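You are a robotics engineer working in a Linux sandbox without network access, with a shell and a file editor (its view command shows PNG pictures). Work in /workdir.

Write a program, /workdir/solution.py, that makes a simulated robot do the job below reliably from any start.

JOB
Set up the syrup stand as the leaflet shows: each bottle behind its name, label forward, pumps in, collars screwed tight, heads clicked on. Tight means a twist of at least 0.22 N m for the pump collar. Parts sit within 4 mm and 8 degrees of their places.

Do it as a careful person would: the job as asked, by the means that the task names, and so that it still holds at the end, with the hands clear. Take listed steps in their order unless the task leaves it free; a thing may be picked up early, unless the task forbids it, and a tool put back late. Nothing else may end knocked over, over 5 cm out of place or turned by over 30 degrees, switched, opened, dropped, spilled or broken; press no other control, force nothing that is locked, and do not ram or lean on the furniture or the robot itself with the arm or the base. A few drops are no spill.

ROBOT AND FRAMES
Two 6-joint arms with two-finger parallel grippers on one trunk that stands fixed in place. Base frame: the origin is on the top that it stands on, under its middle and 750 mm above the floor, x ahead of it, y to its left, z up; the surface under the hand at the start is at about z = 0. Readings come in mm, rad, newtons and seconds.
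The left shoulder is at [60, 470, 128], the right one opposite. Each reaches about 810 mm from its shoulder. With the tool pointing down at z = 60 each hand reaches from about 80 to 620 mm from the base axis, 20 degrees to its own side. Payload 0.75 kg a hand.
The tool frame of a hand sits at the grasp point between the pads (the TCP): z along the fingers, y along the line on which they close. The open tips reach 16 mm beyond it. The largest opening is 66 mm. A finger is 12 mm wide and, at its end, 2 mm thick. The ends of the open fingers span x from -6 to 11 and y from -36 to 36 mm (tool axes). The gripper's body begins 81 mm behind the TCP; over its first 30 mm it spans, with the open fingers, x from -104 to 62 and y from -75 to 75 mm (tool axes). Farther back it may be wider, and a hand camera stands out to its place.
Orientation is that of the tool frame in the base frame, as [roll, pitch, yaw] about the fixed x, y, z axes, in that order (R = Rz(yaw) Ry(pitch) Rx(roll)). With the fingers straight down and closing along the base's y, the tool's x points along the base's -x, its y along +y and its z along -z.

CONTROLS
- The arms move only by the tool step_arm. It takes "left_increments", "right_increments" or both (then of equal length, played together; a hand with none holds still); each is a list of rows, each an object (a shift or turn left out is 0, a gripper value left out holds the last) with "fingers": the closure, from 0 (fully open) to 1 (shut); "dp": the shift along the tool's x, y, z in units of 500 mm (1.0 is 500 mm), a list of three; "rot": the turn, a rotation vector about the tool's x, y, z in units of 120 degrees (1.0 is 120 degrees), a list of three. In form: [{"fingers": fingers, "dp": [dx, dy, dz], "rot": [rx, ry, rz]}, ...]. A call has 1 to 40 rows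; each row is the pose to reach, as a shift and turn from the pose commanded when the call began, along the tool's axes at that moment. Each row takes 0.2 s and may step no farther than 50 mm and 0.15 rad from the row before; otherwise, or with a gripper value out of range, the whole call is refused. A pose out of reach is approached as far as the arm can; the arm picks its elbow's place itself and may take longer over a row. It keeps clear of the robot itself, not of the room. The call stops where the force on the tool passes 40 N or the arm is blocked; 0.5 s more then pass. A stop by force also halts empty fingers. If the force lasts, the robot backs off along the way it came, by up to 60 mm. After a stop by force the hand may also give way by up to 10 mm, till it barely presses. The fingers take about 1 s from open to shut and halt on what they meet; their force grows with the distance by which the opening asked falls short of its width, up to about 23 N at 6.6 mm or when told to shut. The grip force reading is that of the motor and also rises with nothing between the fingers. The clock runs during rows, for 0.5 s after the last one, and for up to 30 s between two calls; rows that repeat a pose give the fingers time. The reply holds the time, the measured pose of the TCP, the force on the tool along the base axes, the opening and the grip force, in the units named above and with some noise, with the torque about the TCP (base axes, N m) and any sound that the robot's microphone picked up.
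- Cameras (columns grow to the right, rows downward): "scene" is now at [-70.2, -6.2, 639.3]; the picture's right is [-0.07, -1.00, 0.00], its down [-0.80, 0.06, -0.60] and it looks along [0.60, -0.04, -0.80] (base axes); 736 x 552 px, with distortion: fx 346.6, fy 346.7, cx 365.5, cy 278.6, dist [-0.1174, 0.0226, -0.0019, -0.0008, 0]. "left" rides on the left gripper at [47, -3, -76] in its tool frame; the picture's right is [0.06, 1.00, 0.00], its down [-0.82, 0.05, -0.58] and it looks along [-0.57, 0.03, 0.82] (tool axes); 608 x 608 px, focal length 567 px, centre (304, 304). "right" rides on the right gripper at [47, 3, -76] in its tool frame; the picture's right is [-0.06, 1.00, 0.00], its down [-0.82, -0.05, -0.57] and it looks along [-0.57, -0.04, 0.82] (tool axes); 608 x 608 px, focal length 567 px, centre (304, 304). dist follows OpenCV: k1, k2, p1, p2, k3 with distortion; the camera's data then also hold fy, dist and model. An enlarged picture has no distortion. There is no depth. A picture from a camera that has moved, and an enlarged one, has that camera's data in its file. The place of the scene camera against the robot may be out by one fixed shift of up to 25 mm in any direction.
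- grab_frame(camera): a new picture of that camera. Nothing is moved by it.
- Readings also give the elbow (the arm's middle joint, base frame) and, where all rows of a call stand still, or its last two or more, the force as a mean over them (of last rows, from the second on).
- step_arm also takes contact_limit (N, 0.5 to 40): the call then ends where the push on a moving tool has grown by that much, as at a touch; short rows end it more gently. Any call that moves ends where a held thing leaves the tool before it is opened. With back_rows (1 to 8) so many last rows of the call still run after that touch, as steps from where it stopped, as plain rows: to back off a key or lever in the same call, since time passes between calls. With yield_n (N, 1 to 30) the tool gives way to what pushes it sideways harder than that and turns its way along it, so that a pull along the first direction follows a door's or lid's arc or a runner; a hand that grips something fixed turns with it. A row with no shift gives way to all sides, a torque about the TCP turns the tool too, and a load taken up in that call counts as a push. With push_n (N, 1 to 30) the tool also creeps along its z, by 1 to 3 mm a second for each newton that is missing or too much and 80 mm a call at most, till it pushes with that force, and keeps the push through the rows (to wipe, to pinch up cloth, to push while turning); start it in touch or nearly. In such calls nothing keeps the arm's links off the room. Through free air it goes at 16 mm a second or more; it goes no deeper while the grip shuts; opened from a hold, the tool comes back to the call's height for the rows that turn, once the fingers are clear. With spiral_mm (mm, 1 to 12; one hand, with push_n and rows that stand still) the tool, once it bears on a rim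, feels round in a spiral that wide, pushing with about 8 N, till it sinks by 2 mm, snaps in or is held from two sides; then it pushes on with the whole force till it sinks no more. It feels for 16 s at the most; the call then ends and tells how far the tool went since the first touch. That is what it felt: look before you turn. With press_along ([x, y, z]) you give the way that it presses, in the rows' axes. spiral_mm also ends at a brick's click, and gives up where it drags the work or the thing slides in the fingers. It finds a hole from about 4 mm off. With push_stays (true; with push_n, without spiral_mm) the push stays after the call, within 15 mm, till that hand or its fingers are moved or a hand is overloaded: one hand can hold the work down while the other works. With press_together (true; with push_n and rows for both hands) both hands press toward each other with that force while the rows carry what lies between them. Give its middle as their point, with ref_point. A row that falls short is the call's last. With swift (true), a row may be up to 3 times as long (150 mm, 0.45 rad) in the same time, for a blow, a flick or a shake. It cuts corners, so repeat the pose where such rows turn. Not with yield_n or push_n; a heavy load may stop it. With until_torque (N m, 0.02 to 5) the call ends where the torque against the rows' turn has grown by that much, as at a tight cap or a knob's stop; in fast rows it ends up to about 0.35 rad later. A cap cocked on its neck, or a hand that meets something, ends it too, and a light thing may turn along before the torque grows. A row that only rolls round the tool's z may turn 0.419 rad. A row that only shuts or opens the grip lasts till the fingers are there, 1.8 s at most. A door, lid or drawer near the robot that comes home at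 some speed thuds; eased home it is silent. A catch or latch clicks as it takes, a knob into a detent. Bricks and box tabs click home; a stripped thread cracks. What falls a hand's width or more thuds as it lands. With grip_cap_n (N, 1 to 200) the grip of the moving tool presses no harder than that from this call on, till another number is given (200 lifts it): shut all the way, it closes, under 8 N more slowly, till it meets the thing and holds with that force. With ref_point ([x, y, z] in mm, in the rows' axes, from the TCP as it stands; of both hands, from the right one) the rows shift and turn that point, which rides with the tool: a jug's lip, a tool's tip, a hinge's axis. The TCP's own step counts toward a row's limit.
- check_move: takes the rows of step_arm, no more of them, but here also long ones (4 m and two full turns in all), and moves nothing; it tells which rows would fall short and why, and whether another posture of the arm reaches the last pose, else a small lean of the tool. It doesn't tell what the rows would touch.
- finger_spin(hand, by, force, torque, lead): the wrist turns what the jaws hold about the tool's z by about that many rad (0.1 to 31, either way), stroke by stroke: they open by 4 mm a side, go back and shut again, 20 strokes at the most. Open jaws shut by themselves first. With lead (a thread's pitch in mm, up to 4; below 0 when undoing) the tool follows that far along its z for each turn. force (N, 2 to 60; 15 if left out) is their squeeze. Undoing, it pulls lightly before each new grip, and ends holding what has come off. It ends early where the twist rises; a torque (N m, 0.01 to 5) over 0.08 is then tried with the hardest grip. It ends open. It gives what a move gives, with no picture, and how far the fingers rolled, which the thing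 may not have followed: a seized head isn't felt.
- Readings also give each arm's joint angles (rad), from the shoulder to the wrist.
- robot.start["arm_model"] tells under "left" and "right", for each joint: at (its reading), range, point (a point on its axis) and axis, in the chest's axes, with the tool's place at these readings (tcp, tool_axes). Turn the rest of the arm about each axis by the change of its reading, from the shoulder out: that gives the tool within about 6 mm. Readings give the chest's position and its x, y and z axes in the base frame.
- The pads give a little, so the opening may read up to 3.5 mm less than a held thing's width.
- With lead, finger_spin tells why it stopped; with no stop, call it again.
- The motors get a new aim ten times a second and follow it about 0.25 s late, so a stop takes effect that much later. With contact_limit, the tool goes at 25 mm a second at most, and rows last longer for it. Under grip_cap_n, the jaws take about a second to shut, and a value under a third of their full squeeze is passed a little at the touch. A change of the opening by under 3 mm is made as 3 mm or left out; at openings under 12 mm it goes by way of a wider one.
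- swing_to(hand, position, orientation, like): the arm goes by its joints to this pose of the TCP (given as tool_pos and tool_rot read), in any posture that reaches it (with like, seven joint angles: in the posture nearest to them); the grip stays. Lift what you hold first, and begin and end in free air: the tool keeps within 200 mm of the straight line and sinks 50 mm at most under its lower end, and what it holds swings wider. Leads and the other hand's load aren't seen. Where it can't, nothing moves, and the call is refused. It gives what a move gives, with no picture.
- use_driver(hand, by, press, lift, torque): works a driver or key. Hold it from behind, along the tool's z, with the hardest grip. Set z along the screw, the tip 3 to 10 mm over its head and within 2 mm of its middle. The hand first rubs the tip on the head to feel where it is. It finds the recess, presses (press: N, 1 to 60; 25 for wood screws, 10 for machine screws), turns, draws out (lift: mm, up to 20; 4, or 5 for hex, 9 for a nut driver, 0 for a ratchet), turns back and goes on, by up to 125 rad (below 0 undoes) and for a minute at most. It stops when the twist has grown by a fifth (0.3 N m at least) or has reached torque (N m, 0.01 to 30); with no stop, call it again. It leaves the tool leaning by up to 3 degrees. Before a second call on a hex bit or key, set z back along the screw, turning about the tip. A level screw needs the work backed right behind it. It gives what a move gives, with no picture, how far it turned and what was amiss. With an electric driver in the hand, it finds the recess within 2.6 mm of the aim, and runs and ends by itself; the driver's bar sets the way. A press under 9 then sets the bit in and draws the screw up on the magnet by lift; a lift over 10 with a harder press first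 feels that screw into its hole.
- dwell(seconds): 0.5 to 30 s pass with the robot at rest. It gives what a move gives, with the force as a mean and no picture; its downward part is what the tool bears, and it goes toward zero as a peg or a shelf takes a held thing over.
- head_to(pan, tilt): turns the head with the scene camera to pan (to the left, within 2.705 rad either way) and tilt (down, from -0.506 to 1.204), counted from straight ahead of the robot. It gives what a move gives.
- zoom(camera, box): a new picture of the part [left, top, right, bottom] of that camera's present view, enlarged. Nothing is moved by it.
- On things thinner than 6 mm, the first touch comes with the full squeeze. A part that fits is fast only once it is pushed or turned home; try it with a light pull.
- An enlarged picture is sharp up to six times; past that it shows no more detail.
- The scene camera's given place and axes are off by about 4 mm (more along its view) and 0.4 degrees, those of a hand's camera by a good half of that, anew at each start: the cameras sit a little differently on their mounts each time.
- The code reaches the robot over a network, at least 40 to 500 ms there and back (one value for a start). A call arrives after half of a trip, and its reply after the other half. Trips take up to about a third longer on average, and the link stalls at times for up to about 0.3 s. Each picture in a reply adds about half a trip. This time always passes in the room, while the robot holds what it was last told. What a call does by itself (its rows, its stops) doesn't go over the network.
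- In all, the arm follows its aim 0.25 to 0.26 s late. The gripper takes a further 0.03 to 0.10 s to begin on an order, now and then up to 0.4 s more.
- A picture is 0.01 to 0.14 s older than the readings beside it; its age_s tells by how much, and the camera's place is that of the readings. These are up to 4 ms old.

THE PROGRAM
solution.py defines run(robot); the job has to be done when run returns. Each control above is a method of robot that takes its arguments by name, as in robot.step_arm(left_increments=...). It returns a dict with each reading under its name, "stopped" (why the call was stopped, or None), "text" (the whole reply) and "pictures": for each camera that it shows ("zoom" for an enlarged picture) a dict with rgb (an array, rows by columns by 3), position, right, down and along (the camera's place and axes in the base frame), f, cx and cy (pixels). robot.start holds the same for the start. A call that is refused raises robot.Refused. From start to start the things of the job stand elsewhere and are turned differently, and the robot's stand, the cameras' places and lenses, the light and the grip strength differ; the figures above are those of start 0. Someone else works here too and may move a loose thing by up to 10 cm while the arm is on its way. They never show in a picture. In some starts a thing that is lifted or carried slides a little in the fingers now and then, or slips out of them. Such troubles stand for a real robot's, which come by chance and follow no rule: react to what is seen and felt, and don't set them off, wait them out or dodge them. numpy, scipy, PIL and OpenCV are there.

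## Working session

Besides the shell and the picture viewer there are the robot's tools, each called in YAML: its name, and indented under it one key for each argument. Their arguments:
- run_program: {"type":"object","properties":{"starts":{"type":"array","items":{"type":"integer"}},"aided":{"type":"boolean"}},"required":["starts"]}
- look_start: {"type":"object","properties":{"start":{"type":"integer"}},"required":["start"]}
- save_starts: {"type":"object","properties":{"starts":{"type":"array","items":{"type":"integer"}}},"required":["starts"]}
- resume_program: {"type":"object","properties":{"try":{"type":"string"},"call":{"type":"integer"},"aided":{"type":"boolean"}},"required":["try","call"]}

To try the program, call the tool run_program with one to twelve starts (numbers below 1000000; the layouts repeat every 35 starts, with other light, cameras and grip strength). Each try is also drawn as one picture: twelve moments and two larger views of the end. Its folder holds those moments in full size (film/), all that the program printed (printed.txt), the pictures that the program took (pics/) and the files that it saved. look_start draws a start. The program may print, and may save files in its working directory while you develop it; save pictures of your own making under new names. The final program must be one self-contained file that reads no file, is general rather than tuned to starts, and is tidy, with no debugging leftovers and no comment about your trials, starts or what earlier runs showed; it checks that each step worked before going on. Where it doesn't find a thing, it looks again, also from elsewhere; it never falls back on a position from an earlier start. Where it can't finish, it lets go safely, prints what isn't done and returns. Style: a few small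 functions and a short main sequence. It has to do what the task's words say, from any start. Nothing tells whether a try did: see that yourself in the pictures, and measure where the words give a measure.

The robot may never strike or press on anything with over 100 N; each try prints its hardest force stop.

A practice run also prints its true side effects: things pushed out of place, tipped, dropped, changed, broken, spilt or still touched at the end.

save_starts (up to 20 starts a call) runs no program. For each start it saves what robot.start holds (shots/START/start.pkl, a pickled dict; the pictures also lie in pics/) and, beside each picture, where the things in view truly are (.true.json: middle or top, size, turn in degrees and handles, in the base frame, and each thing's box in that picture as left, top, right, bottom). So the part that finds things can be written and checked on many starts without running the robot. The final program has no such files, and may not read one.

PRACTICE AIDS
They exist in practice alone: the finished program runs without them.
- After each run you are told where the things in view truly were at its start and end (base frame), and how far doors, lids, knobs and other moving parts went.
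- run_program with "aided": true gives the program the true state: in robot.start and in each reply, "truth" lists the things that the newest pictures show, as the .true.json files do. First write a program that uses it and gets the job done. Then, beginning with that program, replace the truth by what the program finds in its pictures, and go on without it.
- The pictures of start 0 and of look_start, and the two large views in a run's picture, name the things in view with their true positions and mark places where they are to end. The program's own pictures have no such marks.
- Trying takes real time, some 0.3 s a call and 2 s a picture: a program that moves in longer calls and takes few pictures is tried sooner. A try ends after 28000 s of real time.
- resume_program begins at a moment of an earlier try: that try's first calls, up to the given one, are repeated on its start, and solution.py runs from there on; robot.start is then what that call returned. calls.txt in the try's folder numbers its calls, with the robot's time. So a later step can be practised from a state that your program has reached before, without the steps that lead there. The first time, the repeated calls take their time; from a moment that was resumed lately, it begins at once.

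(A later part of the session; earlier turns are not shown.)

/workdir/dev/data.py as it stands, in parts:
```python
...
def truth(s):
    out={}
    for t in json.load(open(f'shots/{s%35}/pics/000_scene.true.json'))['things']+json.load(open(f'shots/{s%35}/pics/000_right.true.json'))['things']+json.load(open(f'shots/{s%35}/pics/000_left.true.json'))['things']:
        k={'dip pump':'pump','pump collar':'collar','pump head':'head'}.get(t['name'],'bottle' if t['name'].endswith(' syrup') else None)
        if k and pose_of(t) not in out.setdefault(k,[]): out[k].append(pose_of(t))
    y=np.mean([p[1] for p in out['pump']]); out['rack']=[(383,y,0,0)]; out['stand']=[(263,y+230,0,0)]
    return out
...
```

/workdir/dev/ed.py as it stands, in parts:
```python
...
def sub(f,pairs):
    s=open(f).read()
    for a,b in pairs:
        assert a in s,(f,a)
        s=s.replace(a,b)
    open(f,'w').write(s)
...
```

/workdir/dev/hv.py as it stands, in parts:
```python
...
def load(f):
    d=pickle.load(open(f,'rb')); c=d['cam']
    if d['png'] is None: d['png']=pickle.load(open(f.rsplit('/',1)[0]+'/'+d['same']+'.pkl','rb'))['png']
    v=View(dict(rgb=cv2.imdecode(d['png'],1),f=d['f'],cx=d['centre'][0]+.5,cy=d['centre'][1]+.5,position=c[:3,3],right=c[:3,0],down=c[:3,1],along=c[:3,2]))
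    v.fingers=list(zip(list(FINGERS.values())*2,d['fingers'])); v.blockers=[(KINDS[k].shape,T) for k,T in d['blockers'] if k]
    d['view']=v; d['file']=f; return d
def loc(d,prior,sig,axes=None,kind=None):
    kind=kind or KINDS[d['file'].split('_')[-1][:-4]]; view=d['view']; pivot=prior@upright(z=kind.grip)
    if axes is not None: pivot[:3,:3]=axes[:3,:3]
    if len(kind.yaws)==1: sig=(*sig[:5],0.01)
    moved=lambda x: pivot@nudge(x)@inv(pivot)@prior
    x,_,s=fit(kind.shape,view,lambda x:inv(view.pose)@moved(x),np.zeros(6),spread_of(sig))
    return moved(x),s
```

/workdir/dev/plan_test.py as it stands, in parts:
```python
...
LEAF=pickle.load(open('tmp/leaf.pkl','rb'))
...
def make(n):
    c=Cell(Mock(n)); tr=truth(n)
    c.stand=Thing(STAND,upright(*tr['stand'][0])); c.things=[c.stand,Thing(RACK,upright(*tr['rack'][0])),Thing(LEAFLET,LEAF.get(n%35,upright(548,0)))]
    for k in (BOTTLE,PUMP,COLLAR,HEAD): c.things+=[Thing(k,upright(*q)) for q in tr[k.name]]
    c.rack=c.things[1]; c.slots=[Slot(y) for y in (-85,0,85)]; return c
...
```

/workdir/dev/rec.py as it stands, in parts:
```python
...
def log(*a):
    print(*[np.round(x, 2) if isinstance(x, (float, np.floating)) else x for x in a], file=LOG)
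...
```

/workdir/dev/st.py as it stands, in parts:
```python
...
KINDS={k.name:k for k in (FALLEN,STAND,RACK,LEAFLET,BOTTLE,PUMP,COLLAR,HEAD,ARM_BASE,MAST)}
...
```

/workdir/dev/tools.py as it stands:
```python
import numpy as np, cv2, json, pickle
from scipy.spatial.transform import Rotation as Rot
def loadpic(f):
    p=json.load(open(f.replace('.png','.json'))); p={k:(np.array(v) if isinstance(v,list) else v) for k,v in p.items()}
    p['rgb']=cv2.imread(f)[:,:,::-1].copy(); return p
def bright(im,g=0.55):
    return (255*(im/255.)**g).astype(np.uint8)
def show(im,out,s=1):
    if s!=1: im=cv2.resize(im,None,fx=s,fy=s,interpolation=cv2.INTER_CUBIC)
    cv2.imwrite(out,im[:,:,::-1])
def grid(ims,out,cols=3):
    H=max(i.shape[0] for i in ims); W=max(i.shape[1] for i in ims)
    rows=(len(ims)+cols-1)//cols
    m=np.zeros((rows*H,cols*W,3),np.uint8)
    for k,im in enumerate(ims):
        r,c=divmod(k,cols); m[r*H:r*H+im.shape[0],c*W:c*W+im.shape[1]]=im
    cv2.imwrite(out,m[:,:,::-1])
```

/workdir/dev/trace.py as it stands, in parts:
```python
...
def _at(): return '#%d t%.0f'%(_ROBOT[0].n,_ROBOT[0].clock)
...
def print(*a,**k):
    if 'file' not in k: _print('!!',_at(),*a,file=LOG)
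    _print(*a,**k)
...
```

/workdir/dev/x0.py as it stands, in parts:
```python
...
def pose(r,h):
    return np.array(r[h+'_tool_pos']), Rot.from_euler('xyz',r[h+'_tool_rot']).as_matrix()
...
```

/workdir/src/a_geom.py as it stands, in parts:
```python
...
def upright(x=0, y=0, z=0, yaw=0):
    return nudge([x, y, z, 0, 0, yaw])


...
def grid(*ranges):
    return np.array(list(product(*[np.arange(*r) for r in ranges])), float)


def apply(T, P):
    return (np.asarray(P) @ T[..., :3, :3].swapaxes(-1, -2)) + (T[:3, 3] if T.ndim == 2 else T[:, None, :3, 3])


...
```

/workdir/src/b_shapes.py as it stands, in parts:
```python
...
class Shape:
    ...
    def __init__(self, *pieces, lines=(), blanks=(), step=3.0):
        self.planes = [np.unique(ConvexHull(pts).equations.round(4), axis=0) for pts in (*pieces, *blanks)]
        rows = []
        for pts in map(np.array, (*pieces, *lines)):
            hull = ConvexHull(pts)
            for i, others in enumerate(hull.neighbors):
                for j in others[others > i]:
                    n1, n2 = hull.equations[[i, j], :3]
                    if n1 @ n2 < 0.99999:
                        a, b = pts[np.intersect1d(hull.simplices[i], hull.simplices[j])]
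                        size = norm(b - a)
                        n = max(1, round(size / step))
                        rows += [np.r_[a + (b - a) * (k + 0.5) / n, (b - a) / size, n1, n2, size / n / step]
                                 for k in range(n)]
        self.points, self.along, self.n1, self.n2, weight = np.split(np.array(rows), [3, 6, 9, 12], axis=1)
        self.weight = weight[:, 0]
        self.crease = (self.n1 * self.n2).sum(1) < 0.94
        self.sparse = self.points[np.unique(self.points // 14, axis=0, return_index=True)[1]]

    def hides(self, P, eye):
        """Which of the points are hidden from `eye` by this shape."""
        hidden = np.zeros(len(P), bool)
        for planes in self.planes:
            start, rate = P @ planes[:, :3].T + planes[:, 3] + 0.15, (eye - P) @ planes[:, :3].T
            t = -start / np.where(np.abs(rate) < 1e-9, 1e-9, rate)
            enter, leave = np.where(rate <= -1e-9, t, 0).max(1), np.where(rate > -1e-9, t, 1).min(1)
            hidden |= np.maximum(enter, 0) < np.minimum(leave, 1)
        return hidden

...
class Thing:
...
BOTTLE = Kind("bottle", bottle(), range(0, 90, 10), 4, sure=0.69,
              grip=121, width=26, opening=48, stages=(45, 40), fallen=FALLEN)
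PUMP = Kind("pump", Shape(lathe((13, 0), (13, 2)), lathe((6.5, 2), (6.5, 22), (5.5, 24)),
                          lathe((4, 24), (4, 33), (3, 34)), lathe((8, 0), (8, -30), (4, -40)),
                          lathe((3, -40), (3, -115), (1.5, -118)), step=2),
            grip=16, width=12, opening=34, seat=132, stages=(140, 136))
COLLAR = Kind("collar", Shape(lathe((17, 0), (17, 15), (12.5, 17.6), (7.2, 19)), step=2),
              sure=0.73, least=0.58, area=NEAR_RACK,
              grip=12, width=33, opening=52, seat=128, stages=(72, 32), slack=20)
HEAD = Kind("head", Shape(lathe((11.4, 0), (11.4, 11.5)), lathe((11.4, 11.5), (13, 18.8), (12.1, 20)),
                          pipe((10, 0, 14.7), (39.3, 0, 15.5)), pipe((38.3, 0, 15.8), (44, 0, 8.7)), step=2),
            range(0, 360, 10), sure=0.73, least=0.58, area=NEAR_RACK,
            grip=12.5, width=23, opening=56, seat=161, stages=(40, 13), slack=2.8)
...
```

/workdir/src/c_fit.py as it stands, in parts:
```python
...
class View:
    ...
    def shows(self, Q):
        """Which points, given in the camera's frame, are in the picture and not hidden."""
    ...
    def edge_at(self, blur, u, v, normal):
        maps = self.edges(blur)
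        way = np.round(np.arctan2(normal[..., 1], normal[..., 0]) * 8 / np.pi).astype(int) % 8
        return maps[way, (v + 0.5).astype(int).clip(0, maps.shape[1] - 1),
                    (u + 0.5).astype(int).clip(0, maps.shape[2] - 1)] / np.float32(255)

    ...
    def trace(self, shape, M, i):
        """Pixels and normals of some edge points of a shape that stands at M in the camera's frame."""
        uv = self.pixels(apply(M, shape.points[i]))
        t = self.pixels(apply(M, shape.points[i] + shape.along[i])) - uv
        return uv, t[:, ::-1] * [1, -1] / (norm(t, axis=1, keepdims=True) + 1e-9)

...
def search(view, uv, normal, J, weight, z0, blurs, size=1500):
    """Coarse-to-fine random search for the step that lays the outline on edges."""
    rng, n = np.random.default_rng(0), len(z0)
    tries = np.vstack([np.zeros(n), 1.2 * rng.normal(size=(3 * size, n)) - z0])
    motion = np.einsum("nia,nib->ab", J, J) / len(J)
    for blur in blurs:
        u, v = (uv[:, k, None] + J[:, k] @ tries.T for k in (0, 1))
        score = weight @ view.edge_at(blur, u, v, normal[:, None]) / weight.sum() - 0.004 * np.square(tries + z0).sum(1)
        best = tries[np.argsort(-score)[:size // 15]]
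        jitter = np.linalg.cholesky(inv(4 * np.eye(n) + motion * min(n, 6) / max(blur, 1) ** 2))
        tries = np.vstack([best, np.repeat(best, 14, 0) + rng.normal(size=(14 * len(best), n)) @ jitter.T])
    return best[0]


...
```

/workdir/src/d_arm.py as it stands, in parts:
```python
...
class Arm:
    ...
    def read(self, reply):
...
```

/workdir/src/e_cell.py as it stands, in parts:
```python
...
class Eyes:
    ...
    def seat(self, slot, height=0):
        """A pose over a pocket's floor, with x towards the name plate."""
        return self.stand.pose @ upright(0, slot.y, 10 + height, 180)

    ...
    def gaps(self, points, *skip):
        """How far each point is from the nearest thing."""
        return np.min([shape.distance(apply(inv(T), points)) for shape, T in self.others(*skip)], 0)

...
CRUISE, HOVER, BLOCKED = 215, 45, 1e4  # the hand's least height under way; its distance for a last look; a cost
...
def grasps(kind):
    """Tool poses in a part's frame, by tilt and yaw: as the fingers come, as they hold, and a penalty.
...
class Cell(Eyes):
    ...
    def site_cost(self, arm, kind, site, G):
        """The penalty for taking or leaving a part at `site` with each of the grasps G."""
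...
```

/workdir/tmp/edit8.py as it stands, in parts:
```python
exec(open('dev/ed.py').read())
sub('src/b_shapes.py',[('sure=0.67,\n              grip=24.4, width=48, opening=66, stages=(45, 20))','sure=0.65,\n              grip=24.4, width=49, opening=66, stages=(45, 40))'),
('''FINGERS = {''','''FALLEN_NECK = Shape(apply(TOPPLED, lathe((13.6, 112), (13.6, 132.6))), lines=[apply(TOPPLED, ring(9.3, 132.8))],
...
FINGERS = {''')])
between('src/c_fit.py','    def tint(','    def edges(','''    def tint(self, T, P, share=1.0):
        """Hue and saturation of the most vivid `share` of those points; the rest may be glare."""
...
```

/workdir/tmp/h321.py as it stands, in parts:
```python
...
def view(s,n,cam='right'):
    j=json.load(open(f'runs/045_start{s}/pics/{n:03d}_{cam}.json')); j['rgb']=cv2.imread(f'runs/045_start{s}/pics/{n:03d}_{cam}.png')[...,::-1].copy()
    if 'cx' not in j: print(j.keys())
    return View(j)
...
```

```bash
cd /workdir && cat build.sh dev/st.py dev/resume.py dev/trace.py dev/ed.py dev/hv.py tmp/x_bottles.py; wc -l dev/rec.py dev/plan_test.py; du -sh runs; df -h . | tail -1
```

```text
#!/bin/bash
cd /workdir
if [ "$1" = final ]; then cat src/*.py > solution.py; else cat src/*.py dev/rec.py dev/trace.py > solution.py; fi
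python3 -m py_compile solution.py && wc -l solution.py
import glob,pickle,sys,time,types
exec(''.join(open(f).read() for f in sorted(glob.glob('src/*.py'))))
np.set_printoptions(suppress=True,precision=1,linewidth=200)
KINDS={k.name:k for k in (FALLEN,STAND,RACK,LEAFLET,BOTTLE,PUMP,COLLAR,HEAD,ARM_BASE,MAST)}
def state(f):
    S=pickle.load(open(f,'rb')); c=Cell.__new__(Cell); c.arms=[]
    for name,v in zip(('left','right'),S['arms']):
        a=Arm.__new__(Arm); a.name=name; a.shoulder,a.error,a.spread,a.way,a.mount,a.friction=v; a.load=a.held=a.origin=a.goal=None; a.opening=66
        a.q=a.joints(hand_pose([320,np.sign(a.shoulder[1])*480,280],0)); c.arms.append(a)
    c.things=[Thing(KINDS[t[0]],*t[1:]) for t in S['things']]
    c.slots=[Slot(y,[c.things[i] for i in p],d) for y,h,p,d in S['slots']]; c.sunk=S['sunk']; c.stand=c.things[S['stand']]; c.rack=c.things[S['rack']]; c.mistaken=[]
    return c
def gaps(c,arm,poses):
    balls=hand_balls(arm.opening); out=[]
    for B in (balls,np.pad(apply(arm.held, arm.load.kind.shape.sparse), ((0, 0), (0, 1)))) if arm.load else (balls,):
        out.append((c.gaps(apply(poses,B[:,:3]),arm.load)-B[:,3]).min(1))
    return np.array(out).T
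def lean_of(T):
    return np.degrees(np.arccos(np.clip(T[2, 2], -1, 1)))


"""usage: resume.py runs/xxx call  -> builds solution.py that goes on from that call"""
import sys,base64,glob
s=''.join(open(f).read() for f in sorted(glob.glob('src/*.py'))+['dev/rec.py','dev/trace.py'])
b=base64.b64encode(open('%s/state%04d.pkl'%(sys.argv[1],int(sys.argv[2])),'rb').read()).decode()
s+='''
import base64,types
def _run(robot):
    S=pickle.loads(base64.b64decode(%r)); robot.n=%d
    c=Cell.__new__(Cell); c.robot=robot; c.arms=[]; r=robot.dwell(seconds=0.5)
    for name,v in zip(('left','right'),S['arms']):
        a=Arm.__new__(Arm); a.robot,a.name=robot,name; a.shoulder,a.error,a.spread,a.way,a.mount,a.friction=v; a.load=a.held=a.origin=a.goal=None; a.read(r); c.arms.append(a)
    K={k.name:k for k in _KINDS}; c.things=[Thing(K[t[0]],*t[1:]) for t in S['things']]
    c.slots=[Slot(y,[c.things[i] for i in p],d) for y,h,p,d in S['slots']]; c.sunk=S['sunk']; c.stand=c.things[S['stand']]; c.rack=c.things[S['rack']]; c.mistaken=[]; _OFF[0]=S['off']
    v=View.__new__(View); v.f,v.centre,v.pose,sh=S['scene']; v.rgb=np.zeros(sh,np.uint8); c.scene=v
    _go(c)
def _go(c):
    work(c); c.park()
'''%(b,int(sys.argv[2]))
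if len(sys.argv)>3: s+=open(sys.argv[3]).read()
open('solution.py','w').write(s)


import traceback
def lean_of(T):
    return np.degrees(np.arccos(np.clip(T[2, 2], -1, 1)))


_ROBOT=[None]; _N=[0]; PROBE=False; DATA=True; _KINDS=[FALLEN,STAND,RACK,LEAFLET,BOTTLE,PUMP,COLLAR,HEAD,ARM_BASE,MAST]
def _p(T): return '(%.1f %.1f %.1f yaw %.0f lean %.1f)'%(*T[:3,3],yaw_of(T),lean_of(T))
def _t(T): return '(%.1f %.1f %.1f yaw %.0f tilt %.0f)'%(*T[:3,3],yaw_of(T@DOWN),lean_of(T@DOWN))
def _at(): return '#%d t%.0f'%(_ROBOT[0].n,_ROBOT[0].clock)
def _wrap(owner,name,after=None,before=None):
    f=owner[name] if isinstance(owner,dict) else getattr(owner,name)
    def g(*a,**k):
        st=before(*a,**k) if before else None
        r=f(*a,**k)
        if after: after(r,st,*a,**k)
        return r
    if isinstance(owner,dict): owner[name]=g
    else: setattr(owner,name,g)
def _true(thing,pose):
    tr=_ROBOT[0].truth
    if not tr or _OFF[0] is None: return None
    if isinstance(tr,dict): tr=tr.get('things',[])
    n={'fallen bottle':'syrup','bottle':'syrup','pump':'dip pump','collar':'collar','head':'pump head','stand':'syrup stand','rack':'rack'}.get(thing.kind.name,'?')
    c=apply(pose,{'fallen bottle':(-4,0,24.4),'bottle':(0,0,66),'pump':(0,0,-42),'collar':(0,0,9.5),'head':(16.5,0,10)}.get(thing.kind.name,(0,0,17)))-_OFF[0]
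    tr=[t for t in tr if t['name'].endswith(n) and 'centre' in t]
    if not tr: return None
    t=min(tr,key=lambda t:norm(t['centre']-c))
    return dict(t,err=(c-t['centre']),dyaw=wrap(yaw_of(pose)-t['yaw']+90),off=_OFF[0])
_OFF=[None]
def _loc(r,st,cell,view,thing,sig,*a):
    fr=sys._getframe(2); names=[]
    while fr and len(names)<4:
        if fr.f_code.co_name not in ('g','<genexpr>','refit'): names.append(fr.f_code.co_name)
        fr=fr.f_back
    who=names[0]
    if who in ('find','find_parts'): return
    D=inv(thing.pose)@r[0]; scene=view.pose[2,3]>500; t=_true(thing,r[0])
    _N[0]+=1; tag='o%03d_%s'%(_N[0],thing.kind.name)
    if DATA: pickle.dump(dict(png=cv2.imencode('.png',view.rgb)[1] if getattr(view,'tag',None) is None else None,same=getattr(view,'tag',None),f=view.f,centre=view.centre,cam=view.pose,fingers=[T for _,T in view.fingers],blockers=[(next((k.name for k in _KINDS if k.shape is s),None),T) for s,T in view.blockers],prior=thing.pose,pose=r[0],sig=sig,who=who,scene=scene,axes=a[0] if a else None,true=t,sup=r[1]),open(tag+'.pkl','wb'))
    if getattr(view,'tag',None) is None: view.tag=tag
    log('   ',_at(),who,'S' if scene else 'H',tag,_p(r[0]),'moved',(r[0]-thing.pose)[:3,3].round(1),np.degrees(rotvec(D)).round(1),'sup %.2f'%r[1],t and 'ERR %s yaw %.0f TILT %s'%(t['err'].round(1),t['dyaw'] if len(thing.kind.yaws)>1 else 0,t.get('tilt')) or '')
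_wrap(Eyes,'locate',_loc)
def _off(r,st,c):
    y=min((-30,-80,-130),key=lambda y:abs(y-c.stand.pose[1,3])); _OFF[0]=np.r_[c.stand.pose[:2,3]-(263,y),0]; log('OFF',_OFF[0])
_wrap(Eyes,'find_furniture',_off)
_wrap(Eyes,'track',lambda r,st,c,t:r and log('   SHIFTED',t.kind.name,_p(t.pose)))
_wrap(Eyes,'find',lambda r,st,c,kind,*a:log(_at(),'FOUND',kind.name,[(_p(t.pose),round(float(t.quality),2),round(t.hue)) for t in r]))
_wrap(Eyes,'read_faces',lambda r,st,c,v,b:log('   faces',{k:round(float(x),2) for k,x in b.faces.items()}))
_wrap(Eyes,'find_furniture',lambda r,st,c:log('stand',_p(c.stand.pose),'sunk',c.sunk))
_wrap(Eyes,'read_plate',lambda r,st,c,v,s:log('   plate',s.y,r))
_wrap(Cell,'travel',lambda r,st,c,arm,T:log('  ',_at(),'travel',arm.name,_t(T)))
_wrap(Cell,'halfway',lambda r,st,c,t,g:log('   halfway',r[0],r[1] is not None and _p(r[1])))
_wrap(Cell,'calibrate',lambda r,st,c,arm:log('CAL',arm.name,arm.error))
_G=globals()
_wrap(_G,'fit',lambda r,st,shape,view,f,x0,*a,**k:len(x0)==18 and log('    cal sup %.2f'%r[2],r[0][:6],r[0][12:15]))
_wrap(_G,'pick',lambda arm,st,c,t,g:log('  ',_at(),'PICKED',t.kind.name,arm.name,'open',arm.opening,'grip pt',apply(arm.held,[0,0,t.kind.grip]).round(1)),lambda c,t,g:log('  ',_at(),'PICK',t.kind.name,_p(t.pose),'cost %.0f'%c.plan(t,t.pose,g)[0]))
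_B=[]
_wrap(Arm,'play',lambda r,st,arm,*a,**k:_B.append((arm.tool()[:3,3],arm.bears)))
_wrap(Arm,'creep',lambda r,st,arm,T,*a:log('    ',_at(),'creep',len(_B),'SNAP' if r else '','off',(arm.tool()-T)[:3,3].round(1),'z/F',' '.join('%.1f/%.0f'%(p[2]-T[2,3],b) for p,b in _B[-9:]),'lat',' '.join('%.1f'%norm((p-T[:3,3])[:2]) for p,b in _B[-5:])),lambda *a:_B.clear())
_wrap(Arm,'settle',lambda r,st,arm,T,*a:log('    ',_at(),'settle',_ROBOT[0].n-st,(arm.tool()-T)[:3,3].round(1)),lambda *a:_ROBOT[0].n)
_wrap(Arm,'roll',lambda r,st,arm,by,**k:log('    ',_at(),'roll %.2f/%.2f twist %.2f z %.1f'%(arm.q[5]-st,by,arm.twist,arm.tool()[2,3])),lambda arm,*a,**k:arm.q[5])
def _state(c):
    ix=c.things.index
    return dict(arms=[(a.shoulder,a.error,a.spread,a.way,a.mount,a.friction) for a in c.arms],things=[(t.kind.name,t.pose,t.quality,t.hue,t.faces) for t in c.things],
        slots=[(s.y,0,[ix(t) for t in s.parts],s.done) for s in c.slots],sunk=c.sunk,stand=ix(c.stand),rack=ix(c.rack),off=_OFF[0],scene=(c.scene.f,c.scene.centre,c.scene.pose,c.scene.rgb.shape))
def _step(k):
    def before(c,slot):
        log('==',_at(),k,slot.y); pickle.dump(_state(c),open('state%04d.pkl'%_ROBOT[0].n,'wb'))
    def after(r,st,c,slot):
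        if PROBE: c.locate(c.close_up(slot.parts[-1]),slot.parts[-1],(2,2,3,FIXED,FIXED,6))
    _wrap(STEPS,k,after,before)
for _k in STEPS: _step(_k)
_print=print
def print(*a,**k):
    if 'file' not in k: _print('!!',_at(),*a,file=LOG)
    _print(*a,**k)
_wrap(_G,'gauge',lambda r,st,c,arm:PROBE and arm.load.kind is PUMP and c.locate(c.close_up(arm.load),arm.load,(2,2,2,1.5,1.5,1)))
import sys
_run=run
def run(robot):
    _ROBOT[0]=Rec(robot)
    try: _run(_ROBOT[0])
    except Exception as e:
        log(traceback.format_exc()); print('CRASH',repr(e)[:200])
    log('END',_at())
import re
def sub(f,pairs):
    s=open(f).read()
    for a,b in pairs:
        assert a in s,(f,a)
        s=s.replace(a,b)
    open(f,'w').write(s)
def between(f,a,b,new):
    s=open(f).read(); i=s.index(a); j=s.index(b,i) if b else len(s); open(f,'w').write(s[:i]+new+s[j:])
import glob,pickle,sys,time
for f in ('a_geom','b_shapes','c_fit'): exec(open(f'src/{f}.py').read())
exec(open('dev/rec.py').read().replace("open('log.txt', 'w', buffering=1)","sys.stdout").replace("open('moves.txt', 'w', buffering=1)","None").replace("open('truth.txt', 'w', buffering=1)","None"))
KINDS={k.name:k for k in (FALLEN,STAND,RACK,LEAFLET,BOTTLE,PUMP,COLLAR,HEAD,ARM_BASE,MAST)}
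def load(f):
    d=pickle.load(open(f,'rb')); c=d['cam']
    if d['png'] is None: d['png']=pickle.load(open(f.rsplit('/',1)[0]+'/'+d['same']+'.pkl','rb'))['png']
    v=View(dict(rgb=cv2.imdecode(d['png'],1),f=d['f'],cx=d['centre'][0]+.5,cy=d['centre'][1]+.5,position=c[:3,3],right=c[:3,0],down=c[:3,1],along=c[:3,2]))
    v.fingers=list(zip(list(FINGERS.values())*2,d['fingers'])); v.blockers=[(KINDS[k].shape,T) for k,T in d['blockers'] if k]
    d['view']=v; d['file']=f; return d
def loc(d,prior,sig,axes=None,kind=None):
    kind=kind or KINDS[d['file'].split('_')[-1][:-4]]; view=d['view']; pivot=prior@upright(z=kind.grip)
    if axes is not None: pivot[:3,:3]=axes[:3,:3]
    if len(kind.yaws)==1: sig=(*sig[:5],0.01)
    moved=lambda x: pivot@nudge(x)@inv(pivot)@prior
    x,_,s=fit(kind.shape,view,lambda x:inv(view.pose)@moved(x),np.zeros(6),spread_of(sig))
    return moved(x),s

def _save(r,st,c,kind,views,count):
    if kind is FALLEN:
        for view in views:
            _N[0]+=1
            pickle.dump(dict(png=cv2.imencode('.png',view.rgb)[1],f=view.f,centre=view.centre,cam=view.pose,fingers=[T for _,T in view.fingers],blockers=[(next((k.name for k in _KINDS if k.shape is s),None),T) for s,T in c.others(*r)],truth=_ROBOT[0].truth,off=_OFF[0],found=[(t.pose,t.quality) for t in r]),open('f%03d.pkl'%_N[0],'wb'))
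_wrap(Eyes,'find',_save)
for _k in list(STEPS)[1:]: del STEPS[_k]
def _go(c):
    c.survey(); work(c); c.park()
  36 dev/rec.py
  44 dev/plan_test.py
  80 total
17G	runs
/dev/vda        252G   19G   63G  23% /
```

```bash
cd /workdir && cat dev/rec.py && cat tmp/h321.py | head -30 && ls runs | tail -30 | tr '\n' ' ' && ls runs/041_start225 | head -20 && cat > tmp/mem.py <<'E'
import resource,tracemalloc
exec(open('dev/st.py').read())
print('after import',resource.getrusage(0).ru_maxrss/1024)
for k in KINDS.values(): print(k.name,len(k.shape.points),[len(p) for p in k.shape.planes],len(k.shape.sparse))
E
python3 tmp/mem.py
```

```text
import pickle, time, re
np.set_printoptions(suppress=True, linewidth=200, precision=2)
LOG = open('log.txt', 'w', buffering=1)
CALLS = open('moves.txt', 'w', buffering=1)
TRUTH = open('truth.txt', 'w', buffering=1)
def log(*a):
    print(*[np.round(x, 2) if isinstance(x, (float, np.floating)) else x for x in a], file=LOG)
class Rec:
    """dev: records all calls"""
    def __init__(s, robot):
        s.robot, s.start, s.Refused = robot, robot.start, robot.Refused
        s.last = None; s.n = 0; s.clock = 0; s.truth = robot.start.get('truth')
    def __getattr__(s, name):
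        def call(**kw):
            s.n += 1
            r = getattr(s.robot, name)(**kw)
            s.last = r; s.clock = r.get('clock', s.clock)
            if r.get('truth') and r.get('pictures'):
                s.truth = r['truth']
                print(s.n, name, s.clock, repr(s.truth), file=TRUTH)
            if 'left_tool_pos' in r:
                for h in ('left','right'):
                    if h+'_increments' in kw: print(s.n,name,h,len(kw[h+'_increments']),r[h+'_tool_pos'],r[h+'_ft_force'],r[h+'_moment'],r[h+'_opening'],r[h+'_gripper_force'],r['stopped'] or '',file=CALLS)
            extra = [l for l in r['text'].split('\n') if l and not l.startswith(('left_', 'right_', 'chest', 'head pan', 'clock', 'left joints', 'right joints', 'stops so far', 'taken', 'truth')) and 'of its own' not in l]
            if extra and name != 'check_move': log('      [%d %s t=%.0f]' % (s.n, name, s.clock), ' | '.join(extra).replace('the force on the tool changed by as much as was asked','CONTACT').split('; the commanded')[0][:160], 'SNAP' if 'snap' in r['text'] else '', re.findall('heard.*', r['text']) or '')
            return r
        return call
def overlay(v, items, s=1.5, im=None):
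    if im is None: im = cv2.resize((255*(v.rgb/255.)**.6).astype(np.uint8), None, fx=s, fy=s, interpolation=cv2.INTER_CUBIC)
    for n, (shape, M) in enumerate(items):
        Q = apply(M, shape.points[shape.outline(inv(M)[:3, 3])])
        for a, b in v.pixels(Q[v.shows(Q)]):
            cv2.circle(im, (int(round(((a+.5)*s-.5)*16)), int(round(((b+.5)*s-.5)*16))), 10, [(255,255,0),(0,255,255),(255,0,255)][n % 3], -1, cv2.LINE_AA, 4)
    return im
exec(open('dev/st.py').read())
import json
def view(s,n,cam='right'):
    j=json.load(open(f'runs/045_start{s}/pics/{n:03d}_{cam}.json')); j['rgb']=cv2.imread(f'runs/045_start{s}/pics/{n:03d}_{cam}.png')[...,::-1].copy()
    if 'cx' not in j: print(j.keys())
    return View(j)
def ray(v,uv,z):
    d=v.pose[:3,:3]@np.r_[(np.array(uv)-v.centre)/v.f,1]; return v.pose[:3,3]+d*(z-v.pose[2,3])/d[2]
for n,uv in ((724,(214*608/420,115*608/420)),(726,(215*608/420,95*608/420)),(769,(215*608/420,118*608/420)),(771,(213*608/420,97*608/420))):
    v=view(321,n); best=None
    for z in (185,192,199):
      p=ray(v,uv,z); P=upright(p[0],p[1],z-20,180)
      x,_,sup=fit(HEAD.shape,v,lambda x:inv(v.pose)@P@nudge(x),np.zeros(6),spread_of([3,3,4,4,4,5])); T=P@nudge(x)
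      if best is None or sup>best[0]: best=sup,T
    sup,T=best; print(n,round(sup,2),T[:3,3],round(yaw_of(T)),'axis',np.degrees(T[:2,2]),'cam',v.pose[:3,3],v.pose[:3,2].round(2)*100)
    Q=upright(*T[:3,3],180)
    for dz in (-9,-6,-3,0,3,6,9):
        P=raised(Q,dz); x,_,s=fit(HEAD.shape,v,lambda x:inv(v.pose)@P@nudge(x),np.zeros(6),spread_of([2,2,2,2,2,5])); print('   dz',dz,round(s,2),end='')
    print()
042_start226 042_start227 042_start229 042_start230 043_start300 043_start301 043_start302 043_start303 043_start304 043_start305 043_start306 043_start307 043_start308 043_start309 043_start310 043_start311 044_start301 044_start306 045_start312 045_start313 045_start314 045_start315 045_start316 045_start317 045_start318 045_start319 045_start320 045_start321 045_start322 045_start323 calls.txt
film
film.png
log.txt
moves.txt
o001_stand.pkl
o002_stand.pkl
o003_rack.pkl
o004_collar.pkl
o005_collar.pkl
o006_collar.pkl
o007_collar.pkl
o008_collar.pkl
o009_collar.pkl
o010_collar.pkl
o011_collar.pkl
o012_collar.pkl
o013_collar.pkl
o014_head.pkl
o015_head.pkl
after import 100.01953125
fallen bottle 2092 [266, 14] 58
stand 1392 [10, 10, 10, 10, 10, 10] 240
rack 436 [6, 6, 6] 132
leaflet 233 [5] 189
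bottle 2092 [266, 14] 56
pump 3276 [38, 74, 74, 74, 74] 48
collar 648 [110] 24
head 1056 [38, 74, 22, 22] 20
arm base 216 [10, 14] 148
mast 134 [14, 6] 130
```

```bash
cd /workdir && cp -r src old/src_045 && cat > tmp/ed9.py <<'E'
exec(open('dev/ed.py').read())
sub('src/b_shapes.py',[('''        self.sparse = self.points[np.unique(self.points // 14, axis=0, return_index=True)[1]]
''','''        self.sparse = self.points[np.unique(self.points // 14, axis=0, return_index=True)[1]]
        corners = np.vstack([*pieces, *blanks])
        self.middle = (corners.min(0) + corners.max(0)) / 2
        self.radius = norm(corners - self.middle, axis=1).max()
'''),('''        hidden = np.zeros(len(P), bool)
        for planes in self.planes:
            start, rate = P @ planes[:, :3].T + planes[:, 3] + 0.15, (eye - P) @ planes[:, :3].T
''','''        near = norm(np.cross(P - eye, self.middle - eye), axis=1) < self.radius * norm(P - eye, axis=1)
        hidden, P = np.zeros(len(P), bool), P[near]
        for planes in self.planes:
            start, rate = P @ planes[:, :3].T + planes[:, 3] + 0.15, (eye - P) @ planes[:, :3].T
'''),('''            hidden |= np.maximum''','''            hidden[near] |= np.maximum''')])
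sub('src/c_fit.py',[('''        u, v = (uv[:, k, None] + J[:, k] @ tries.T for k in (0, 1))
        score = weight @ view.edge_at(blur, u, v, normal[:, None]) / weight.sum() - 0.004 * np.square(tries + z0).sum(1)
''','''        on_edges = [weight @ view.edge_at(blur, *(uv.T[..., None] + J.swapaxes(0, 1) @ some.T), normal[:, None])
                    for some in np.array_split(tries, len(tries) // 150)]
        score = np.hstack(on_edges) / weight.sum() - 0.004 * np.square(tries + z0).sum(1)
''')])
sub('dev/trace.py',[("    log('END',_at())","    import resource; log('END',_at(),'RSS',resource.getrusage(0).ru_maxrss//1024,'cpu',round(time.process_time()))")])
E
python3 tmp/ed9.py && cat > tmp/mem.py <<'E'
import resource,sys,glob,pickle,time
src=sys.argv[1]
exec(open('dev/hv.py').read().replace("'src/","'"+src+"/"))
print('after import',resource.getrusage(0).ru_maxrss/1024)
t=time.time(); out=[]
for f in sorted(glob.glob('runs/041_start225/o*.pkl'))[::12]:
    d=load(f); T,s=loc(d,d['prior'],d['sig'],d['axes']); out.append(np.r_[T[:3,3],s])
print(time.time()-t,len(out),np.sum(out,0),resource.getrusage(0).ru_maxrss/1024)
d=load('runs/041_start225/o014_head.pkl'); v=d['view']; t=time.time()
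print(v.shows(apply(inv(v.pose),grid((20,520,3),(-500,370,3),(1,)))).sum(),time.time()-t,resource.getrusage(0).ru_maxrss/1024)
E
python3 tmp/mem.py old/src_045; python3 tmp/mem.py src
```

```text
after import 95.55078125
6.20930290222168 22 [5716.08 -987.37 1602.64   17.44] 316.37890625
1777 0.06906270980834961 316.37890625
after import 95.98046875
5.4906346797943115 22 [5716.08 -987.37 1602.64   17.44] 172.46484375
1777 0.04201316833496094 172.46484375
```

```bash
cd /workdir && ls shots | wc -l && ls shots/0 shots/0/pics && python3 - <<'E'
import json,glob,numpy as np
j=json.load(open(glob.glob('shots/0/pics/*scene*.true.json')[0])); print(str(j)[:700])
E
cat dev/plan_test.py | head -50
```

```text
35
shots/0:
pics
start.pkl

shots/0/pics:
000_left.json
000_left.png
000_left.true.json
000_right.json
000_right.png
000_right.true.json
000_scene.json
000_scene.png
000_scene.true.json
{'time_s': 0.0, 'things': [{'name': 'vanilla syrup', 'centre': [267.0, 221.0, 66.0], 'size': [50.0, 50.0, 132.0], 'yaw': -110.0, 'tilt': 0, 'foot_top_z': [0.0, 132.0], 'box': [214, 300, 262, 354]}, {'name': 'dip pump', 'centre': [383.0, -255.0, 82.0], 'size': [26.0, 26.0, 152.0], 'yaw': -90.0, 'tilt': 0, 'foot_top_z': [6.0, 158.0], 'box': [462, 234, 483, 283]}, {'name': 'cherry syrup', 'centre': [363.0, 146.0, 66.0], 'size': [50.0, 50.0, 132.0], 'yaw': -3.0, 'tilt': 0, 'foot_top_z': [0.0, 132.0], 'box': [263, 256, 298, 309]}, {'name': 'dip pump', 'centre': [383.0, -310.0, 82.0], 'size': [26.0, 26.0, 152.0], 'yaw': -90.0, 'tilt': 0, 'foot_top_z': [6.0, 158.0], 'box': [485, 234, 509, 281]}, {'
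import sys,glob
exec(open('dev/data.py').read().replace("('a_geom','b_shapes','c_fit')","('a_geom','b_shapes','c_fit','d_arm','e_cell','f_job')"))
LEAF=pickle.load(open('tmp/leaf.pkl','rb'))
class Mock:
    def __init__(s,n): s.start=pickle.load(open(f'shots/{n}/start.pkl','rb'))
def make(n):
    c=Cell(Mock(n)); tr=truth(n)
    c.stand=Thing(STAND,upright(*tr['stand'][0])); c.things=[c.stand,Thing(RACK,upright(*tr['rack'][0])),Thing(LEAFLET,LEAF.get(n%35,upright(548,0)))]
    for k in (BOTTLE,PUMP,COLLAR,HEAD): c.things+=[Thing(k,upright(*q)) for q in tr[k.name]]
    c.rack=c.things[1]; c.slots=[Slot(y) for y in (-85,0,85)]; return c
def go(c,arm,T):
    t0=time.time()
    try:
        path=c.route(arm,T); cost=c.cost(arm,path,arm.opening,loaded=bool(arm.load),least_gap=-99,least_room=-9).sum()
        B=hand_balls(arm.opening)
        if arm.load: B=np.vstack([B,np.pad(apply(arm.held, arm.load.kind.shape.sparse), ((0, 0), (0, 1)))])
        g=(c.gaps(apply(path,B[:,:3]),arm.load)-B[:,3]).min(1)[path[:,2,3]>path[:,2,3].max()-0.1].min()
        r='%.0f/%d'%(cost,len(path))+(' G%.0f'%g if g<14 else '')+(' ROOM%.2f'%arm.room(path).min() if arm.room(path).min()<0.05 else '')+(' T%.0f'%(time.time()-t0) if time.time()-t0>5 else '')
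    except Trouble: r='NOWAY'
    arm.q=arm.joints(T); return r
def pick(c,t,goal):
    cost,arm,G,H=c.plan(t,t.pose,goal); k=t.kind
    if cost>BLOCKED: raise Trouble('reach')
    arm.opening=k.opening
    a=go(c,arm,t.pose@G@upright(z=-HOVER)); arm.q=arm.joints(raised(t.pose@G,k.stages[0])); arm.load,arm.held,arm.opening=t,inv(H),k.width
    gap=22-(80*c.site_cost(arm,k,t.pose,G[None])[0])**(1/3)
    OUT.append('%s%.0f t%.0f g%.0f%s %s'%(arm.name[0].upper(),cost,lean_of(G@DOWN),gap,'' if np.allclose(G,H) else ' skew',a)); return arm
def place(c,arm,goal,base=None):
    t=arm.load; k=t.kind; G=inv(arm.held)
    if len(k.yaws)==1:
        turns=np.array([upright(yaw=y) for y in YAWS]); goal=goal@turns[np.argmin(c.site_cost(arm,k,goal,turns@G))]
    b=go(c,arm,raised(goal,k.stages[0])@G); t.pose=goal; arm.load=None; arm.q=arm.joints(goal@G@upright(z=-HOVER))
    OUT.append(b+(' |' if base else ' @%s %.0f,%.0f;'%(k.name,*goal[:2,3])))
def sight(*a): pass
for n in map(int,sys.argv[1:]):
    c=make(n); t0=time.time(); print('layout',n,'stand',c.stand.pose[1,3])
    for k in (BOTTLE,PUMP,COLLAR,HEAD):
        OUT=[]
        for i,slot in (list(enumerate(c.slots)) if k is BOTTLE else list(enumerate(c.slots))[::-1]):
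            try:
                if k is BOTTLE: make_room(c,slot)
                put_on(c,c.loose(k)[-1] if k is BOTTLE else easiest(c,k,slot),slot)
            except Trouble as e: OUT.append('FAIL %s |'%e)
        print('  ',k.name,' '.join(OUT),'%.0fs'%(time.time()-t0))
```

```bash
cd /workdir && cat dev/data.py | head -30; cat > tmp/pos.py <<'E'
import sys
sys.argv=sys.argv[:1]
exec(open('dev/plan_test.py').read())
for n in range(35):
    tr=truth(n); r=tr['rack'][0]; s=tr['stand'][0]
    print(n,'st',s[1],'rk',r[:2],r[3],'lf',LEAF[n][:2,3].round() if n in LEAF else None,'C',[(int(q[0]-r[0]),int(q[1]-r[1])) for q in tr['collar']],'H',[(int(q[0]-r[0]),int(q[1]-r[1])) for q in tr['head']])
E
python3 tmp/pos.py | sed 's/np.float64//g'
```

```text
import json,glob,pickle,sys,time
sys.path.insert(0,'dev')
from tools import loadpic
for f in ('a_geom','b_shapes','c_fit'): exec(open(f'src/{f}.py').read())
exec(open('dev/rec.py').read().replace("open('log.txt', 'w', buffering=1)","sys.stdout").replace("open('moves.txt', 'w', buffering=1)","None").replace("open('truth.txt', 'w', buffering=1)","None"))
def pose_of(t):
    n=t['name']; c=np.array(t['centre'],float); yaw=wrap(t['yaw']-90)
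    if 'head' in n: c[:2]-=16.5*np.array([np.cos(np.radians(yaw)),np.sin(np.radians(yaw))])
    return c[0],c[1],(124 if n=='dip pump' else 0),yaw
def truth(s):
    out={}
    for t in json.load(open(f'shots/{s%35}/pics/000_scene.true.json'))['things']+json.load(open(f'shots/{s%35}/pics/000_right.true.json'))['things']+json.load(open(f'shots/{s%35}/pics/000_left.true.json'))['things']:
        k={'dip pump':'pump','pump collar':'collar','pump head':'head'}.get(t['name'],'bottle' if t['name'].endswith(' syrup') else None)
        if k and pose_of(t) not in out.setdefault(k,[]): out[k].append(pose_of(t))
    y=np.mean([p[1] for p in out['pump']]); out['rack']=[(383,y,0,0)]; out['stand']=[(263,y+230,0,0)]
    return out
STARTS=(4,5,7,9,10,12,15,20,23,25,28,30)
def views(s):
    d=pickle.load(open(f'runs/019_start{s}/out.pkl','rb')); return {k:View(d[k]) for k in ('all','L','R')}
def peaks(rows,gap,n):
    out=[]
    while len(rows) and len(out)<n:
        b=rows[rows[:,0].argmax()]; out.append(b); rows=rows[norm(rows[:,1:3]-b[1:3],axis=1)>gap]
    return out
def spots(x0,x1,y0,y1,step): return np.mgrid[x0:x1:step,y0:y1:step,0:1].reshape(3,-1).T.astype(float)
0 st -80.0 rk (383, (-310.0)) 0 lf [571.  65.] C [(-233, 64), (-138, 28), (29, 171)] H [(-314, 82), (-80, 62), (-163, -81)]
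1 st -80.0 rk (383, (-310.0)) 0 lf [559.  31.] C [(-278, 81), (-217, 101), (-93, 43)] H [(-238, -33), (-166, -26), (-79, -36)]
2 st -80.0 rk (383, (-310.0)) 0 lf [561. -39.] C [(-310, 64), (-233, 58), (-57, 51)] H [(-216, 1), (-119, -12), (-72, -4)]
3 st -30.0 rk (383, (-260.0)) 0 lf [551. 123.] C [(-279, 73), (-175, 40), (-58, 52)] H [(-238, -33), (-154, -20), (-91, -95)]
4 st -80.0 rk (383, (-310.0)) 0 lf [558.  83.] C [(-279, 47), (-4, 163), (-79, 57)] H [(-198, -24), (-114, -60), (-63, -42)]
5 st -80.0 rk (383, (-310.0)) 0 lf [ 580. -110.] C [(-225, 172), (-130, 12), (35, 140)] H [(-229, -46), (-172, -43), (-121, -78)]
6 st -30.0 rk (383, (-260.0)) 0 lf [556.  24.] C [(-282, 83), (-132, 60), (26, 156)] H [(-227, 73), (-135, -54), (-61, -51)]
7 st -80.0 rk (383, (-310.0)) 0 lf [563. -66.] C [(-212, 91), (-28, 129), (-183, 28)] H [(-311, 41), (-183, -54), (-70, 40)]
8 st -80.0 rk (383, (-310.0)) 0 lf [566.  52.] C [(-225, 107), (-130, 44), (62, 78)] H [(-219, 3), (-162, -40), (-54, -58)]
9 st -80.0 rk (383, (-310.0)) 0 lf None C [(-259, 59), (-234, 141), (-155, 62)] H [(-275, -3), (-116, -73), (-62, 15)]
10 st -80.0 rk (383, (-310.0)) 0 lf [563.  10.] C [(-304, 120), (-235, 65), (-31, 172)] H [(-202, -16), (-115, 52), (55, 72)]
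11 st -80.0 rk (383, (-310.0)) 0 lf [558. -71.] C [(-231, 107), (-25, 157), (-90, 34)] H [(-320, -13), (-191, 22), (-60, -77)]
12 st -80.0 rk (383, (-310.0)) 0 lf [570.  31.] C [(-296, 136), (-214, 57), (-119, 38)] H [(-297, 23), (-218, -16), (-88, -48)]
13 st -30.0 rk (383, (-260.0)) 0 lf [576. -38.] C [(-271, 22), (-174, 46), (-69, 22)] H [(-195, -88), (-108, -55), (-55, -73)]
14 st -80.0 rk (383, (-310.0)) 0 lf None C [(-200, 20), (-217, 96), (-113, 37)] H [(-295, 45), (-192, -41), (-52, -18)]
15 st -30.0 rk (383, (-260.0)) 0 lf [547. -22.] C [(-258, 77), (-115, 46), (-39, 143)] H [(-180, -42), (-43, 78), (-81, -32)]
16 st -30.0 rk (383, (-260.0)) 0 lf [587. -37.] C [(-274, 32), (-200, 59), (-30, 154)] H [(-139, 67), (-195, -60), (-98, -81)]
17 st -80.0 rk (383, (-310.0)) 0 lf [581.  -4.] C [(-219, 154), (-242, 26), (-93, 23)] H [(-164, 60), (-199, -49), (-74, -47)]
18 st -30.0 rk (383, (-260.0)) 0 lf [565. -62.] C [(-263, 154), (-3, 136), (-108, 22)] H [(-248, 38), (-179, 67), (-50, 31)]
19 st -80.0 rk (383, (-310.0)) 0 lf [573. -12.] C [(-286, 79), (-212, 112), (-31, 135)] H [(-201, -23), (-254, 1), (-116, -46)]
20 st -80.0 rk (383, (-310.0)) 0 lf [587. -95.] C [(-270, 122), (-26, 130), (35, 164)] H [(-265, -16), (-148, -53), (-135, 32)]
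21 st -30.0 rk (383, (-260.0)) 0 lf [587. -28.] C [(-234, 23), (-263, 102), (-160, 14)] H [(-287, -43), (-117, -33), (-65, -4)]
22 st -80.0 rk (383, (-310.0)) 0 lf [554. -85.] C [(-281, 92), (-132, 35), (-68, 21)] H [(-195, -66), (-108, -29), (-43, -53)]
23 st -80.0 rk (383, (-310.0)) 0 lf [578. -49.] C [(-258, 73), (-150, 43), (-90, 42)] H [(-226, -1), (-132, -31), (-50, -21)]
24 st -80.0 rk (383, (-310.0)) 0 lf [553.  -9.] C [(-237, 113), (-183, 51), (-75, 62)] H [(-319, 63), (-248, 53), (-121, -85)]
25 st -130.0 rk (383, (-360.0)) 0 lf [561. -67.] C [(-220, 137), (-226, 74), (-112, 54)] H [(-228, 3), (-182, -55), (-138, -7)]
26 st -80.0 rk (383, (-310.0)) 0 lf [510.  -7.] C [(-231, 103), (-143, 19), (-56, 18)] H [(-214, 34), (-135, -76), (-74, -43)]
27 st -80.0 rk (383, (-310.0)) 0 lf [546. -91.] C [(-297, 116), (-195, 30), (-51, 28)] H [(-291, 49), (-178, -24), (-78, -40)]
28 st -30.0 rk (383, (-260.0)) 0 lf [523. -23.] C [(-271, 71), (-139, 41), (-16, 137)] H [(-211, 1), (-149, -17), (-76, 63)]
29 st -80.0 rk (383, (-310.0)) 0 lf [579. -88.] C [(-237, 96), (-5, 177), (-84, 51)] H [(-249, -24), (-142, -39), (-89, -72)]
30 st -30.0 rk (383, (-260.0)) 0 lf [556. -53.] C [(-280, 100), (-27, 127), (-158, 24)] H [(-92, 59), (-248, -21), (-145, -46)]
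31 st -80.0 rk (383, (-310.0)) 0 lf [ 544. -140.] C [(-243, 28), (-223, 144), (-193, 51)] H [(-187, -14), (-51, 32), (-135, -80)]
32 st -80.0 rk (383, (-310.0)) 0 lf [505.  46.] C [(-237, 25), (-222, 107), (-152, 24)] H [(-299, 77), (-212, -38), (-43, 39)]
33 st -80.0 rk (383, (-310.0)) 0 lf [518.  41.] C [(-303, 126), (-219, 58), (-65, 54)] H [(-218, -63), (-143, 0), (-97, -41)]
34 st -30.0 rk (383, (-260.0)) 0 lf [589. -97.] C [(-238, 35), (-168, 33), (-73, 21)] H [(-295, -49), (-193, -66), (-138, -28)]
```

```bash
cd /workdir && cat > tmp/map.py <<'E'
import sys
args=sys.argv[1:]; sys.argv=sys.argv[:1]
src=open('dev/plan_test.py').read()
if len(args)>3: src=src.replace("open('dev/data.py').read()","open('dev/data.py').read().replace(\"'src/\",\"'%s/\")"%args[3])
exec(src)
n,kind,yaw=int(args[0]),{'C':COLLAR,'H':HEAD}[args[1]],float(args[2])
def full(n,kind):
    c=make(n); c.things=c.things[:3]
    for s in c.slots:
        for k in (BOTTLE,PUMP)+((COLLAR,) if kind is HEAD else ()):
            s.parts.append(Thing(k,c.seat(s,k.seat))); c.things.append(s.parts[-1])
    return c
c=full(n,kind); arm=c.arms[1]; r=c.rack.pose[:3,3]
come,hold,pen=grasps(kind); tilts=np.degrees(np.arccos(-hold[...,2,2].clip(-1,1)))
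ys=np.arange(200,-161,-20)
print('dx\\dy',' '.join('%4d'%y for y in ys))
import inspect
kw={'taking':True} if 'taking' in inspect.signature(c.site_cost).parameters else {}
for dx in range(140,-161,-20):
    row=[]
    for dy in ys:
        T=upright(r[0]+dx,r[1]+dy,0,yaw)
        if c.gaps(apply(T,kind.shape.sparse)).min()<3: row.append('   .'); continue
        t=Thing(kind,T); c.things.append(t)
        cost=(c.site_cost(arm,kind,T,come,**kw)+pen); c.things.pop()
        row.append('####' if cost.min()>BLOCKED else '%3d'%cost.min()+(' ' if tilts.flat[cost.argmin()]<40 else '/'))
    print('%5d'%dx,' '.join(row))
E
time python3 tmp/map.py 2 C 0 & python3 tmp/map.py 3 H 90 > tmp/m2.txt; wait; cat tmp/m2.txt
```

```text
dx\dy  200  180  160  140  120  100   80   60   40   20    0  -20  -40  -60  -80 -100 -120 -140 -160
  140    .    .    .    .    .    .    .    .  42   24    9    8    5    3    1    0    0    0    0 
  120    .    .    .    .    .    .    .    .  35   21    9    0    0    0    0    0    0    0    0 
  100    .    .    .    .    .    .    .    .  49   28   16    8    0    0    0    0    0    0    0 
   80    .    .    .    .    .    .    .    .  85   39/  21   12   12   12   12    8    1    0    0 
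   60    .    .    .    .    .    .    .    . 123/  69/  57   37   37   34   29   19    8    4    0 
   40  13   16   20   45   91/ 157  #### #### #### #### 168  168  168  182   68   68   23    8    0 
   20   8    7    3   18   43     .    .    . #### #### #### #### ####    .    .    .  24   12    3 
    0   8    1    3   29   71     .    .    . #### #### #### #### ####    .    .    .  24   16    3 
  -20   1    2   15   35   76     .    .    . 175/ 175/ 176/ 178/ 181/    .    .    .  24   12    3 
  -40  22   27   48   55  #### #### #### 166/  67/  50/  50/  51/  53/  54/  54/  78/  24    8    0 
  -60    .    .    .    .    .    . 187/ 140   46/  30   24   24   24   24   24   19    8    4    0 
  -80    .    .    .    .    .    . 165/  58/  40/  12   12   12   12   12   12    8    1    0    0 
 -100    .    .    .    .    .    .  66   33   19    0    0    0    0    0    0    0    0    0    0 
 -120    .    .    .    .    .    .  31   16    0    0    0    0    0    0    0    0    0    0    0 
 -140    .    .    .    .    .    .  33   15    0    0    0    0    0    0    0    0    0    0    0 
 -160    .    .    .    .    .    .  25    6    0    0    0    0    0    0    0    8    8    8    9 
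dx\dy  200  180  160  140  120  100   80   60   40   20    0  -20  -40  -60  -80 -100 -120 -140 -160
  140    .    .    .    .  25   23   19   16   16   16   12    9    8    8    6    3    2    1    0 
  120    .    .    .    .  26   24   22   16   14   10   10    7    3    1    0    0    0    0    0 
  100    .    .    .    .    .  36   30   25   25   24   24   23   22   21   19    8    0    0    0 
   80    .    .  45   34   55   51/  47/  44/  43/  42/  41/  43/  43   30   27   11    1    0    0 
   60  61   56   48   47   78   71/  66/  60/  58/  60/  60   60   60   62   53   17    8    4    0 
   40  22   24   35   27   52  144  117/ 117/ 117/ 117/ 117/ 152  223  ####  95   82/  24   16    0 
   20  22   18   27   37   81  #### ####    .    . #### #### #### #### #### 146     .    .  16    8 
    0  13   18   13   36   81  ####    .    .    . #### #### #### #### 166/    .    .    .  16    8 
  -20  27   47   45   40  #### ####    .    .    . #### #### #### #### ####    .    .    .  16    8 
  -40  71   95   83  147  #### #### #### #### 223  152  152  104/ 104/ 104/ 104/  82/  24   16    0 
  -60 #### #### #### #### #### #### #### 121/  82   72   63   59   58/  58/  59   17    8    4    0 
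  -80    .    .    .    .    .    .    .    .  62   47   41   40   39   38/  27   11    1    0    0 
 -100    .    .    .    .    .    .    .    .  24   24   21   21   21   21   19    8    0    0    0 
 -120    .    .    .    .    .    .    .    .   1    0    0    0    0    0    0    0    0    0    0 
 -140    .    .    .    .    .    .    .    .   0    0    0    0    0    0    0    0    0    0    4 
 -160    .    .    .    .    .    .    .    .   0    0    0    0    0    0    0    0    0    5   13 
real	0m19.580s
user	0m19.222s
sys	0m0.155s
```

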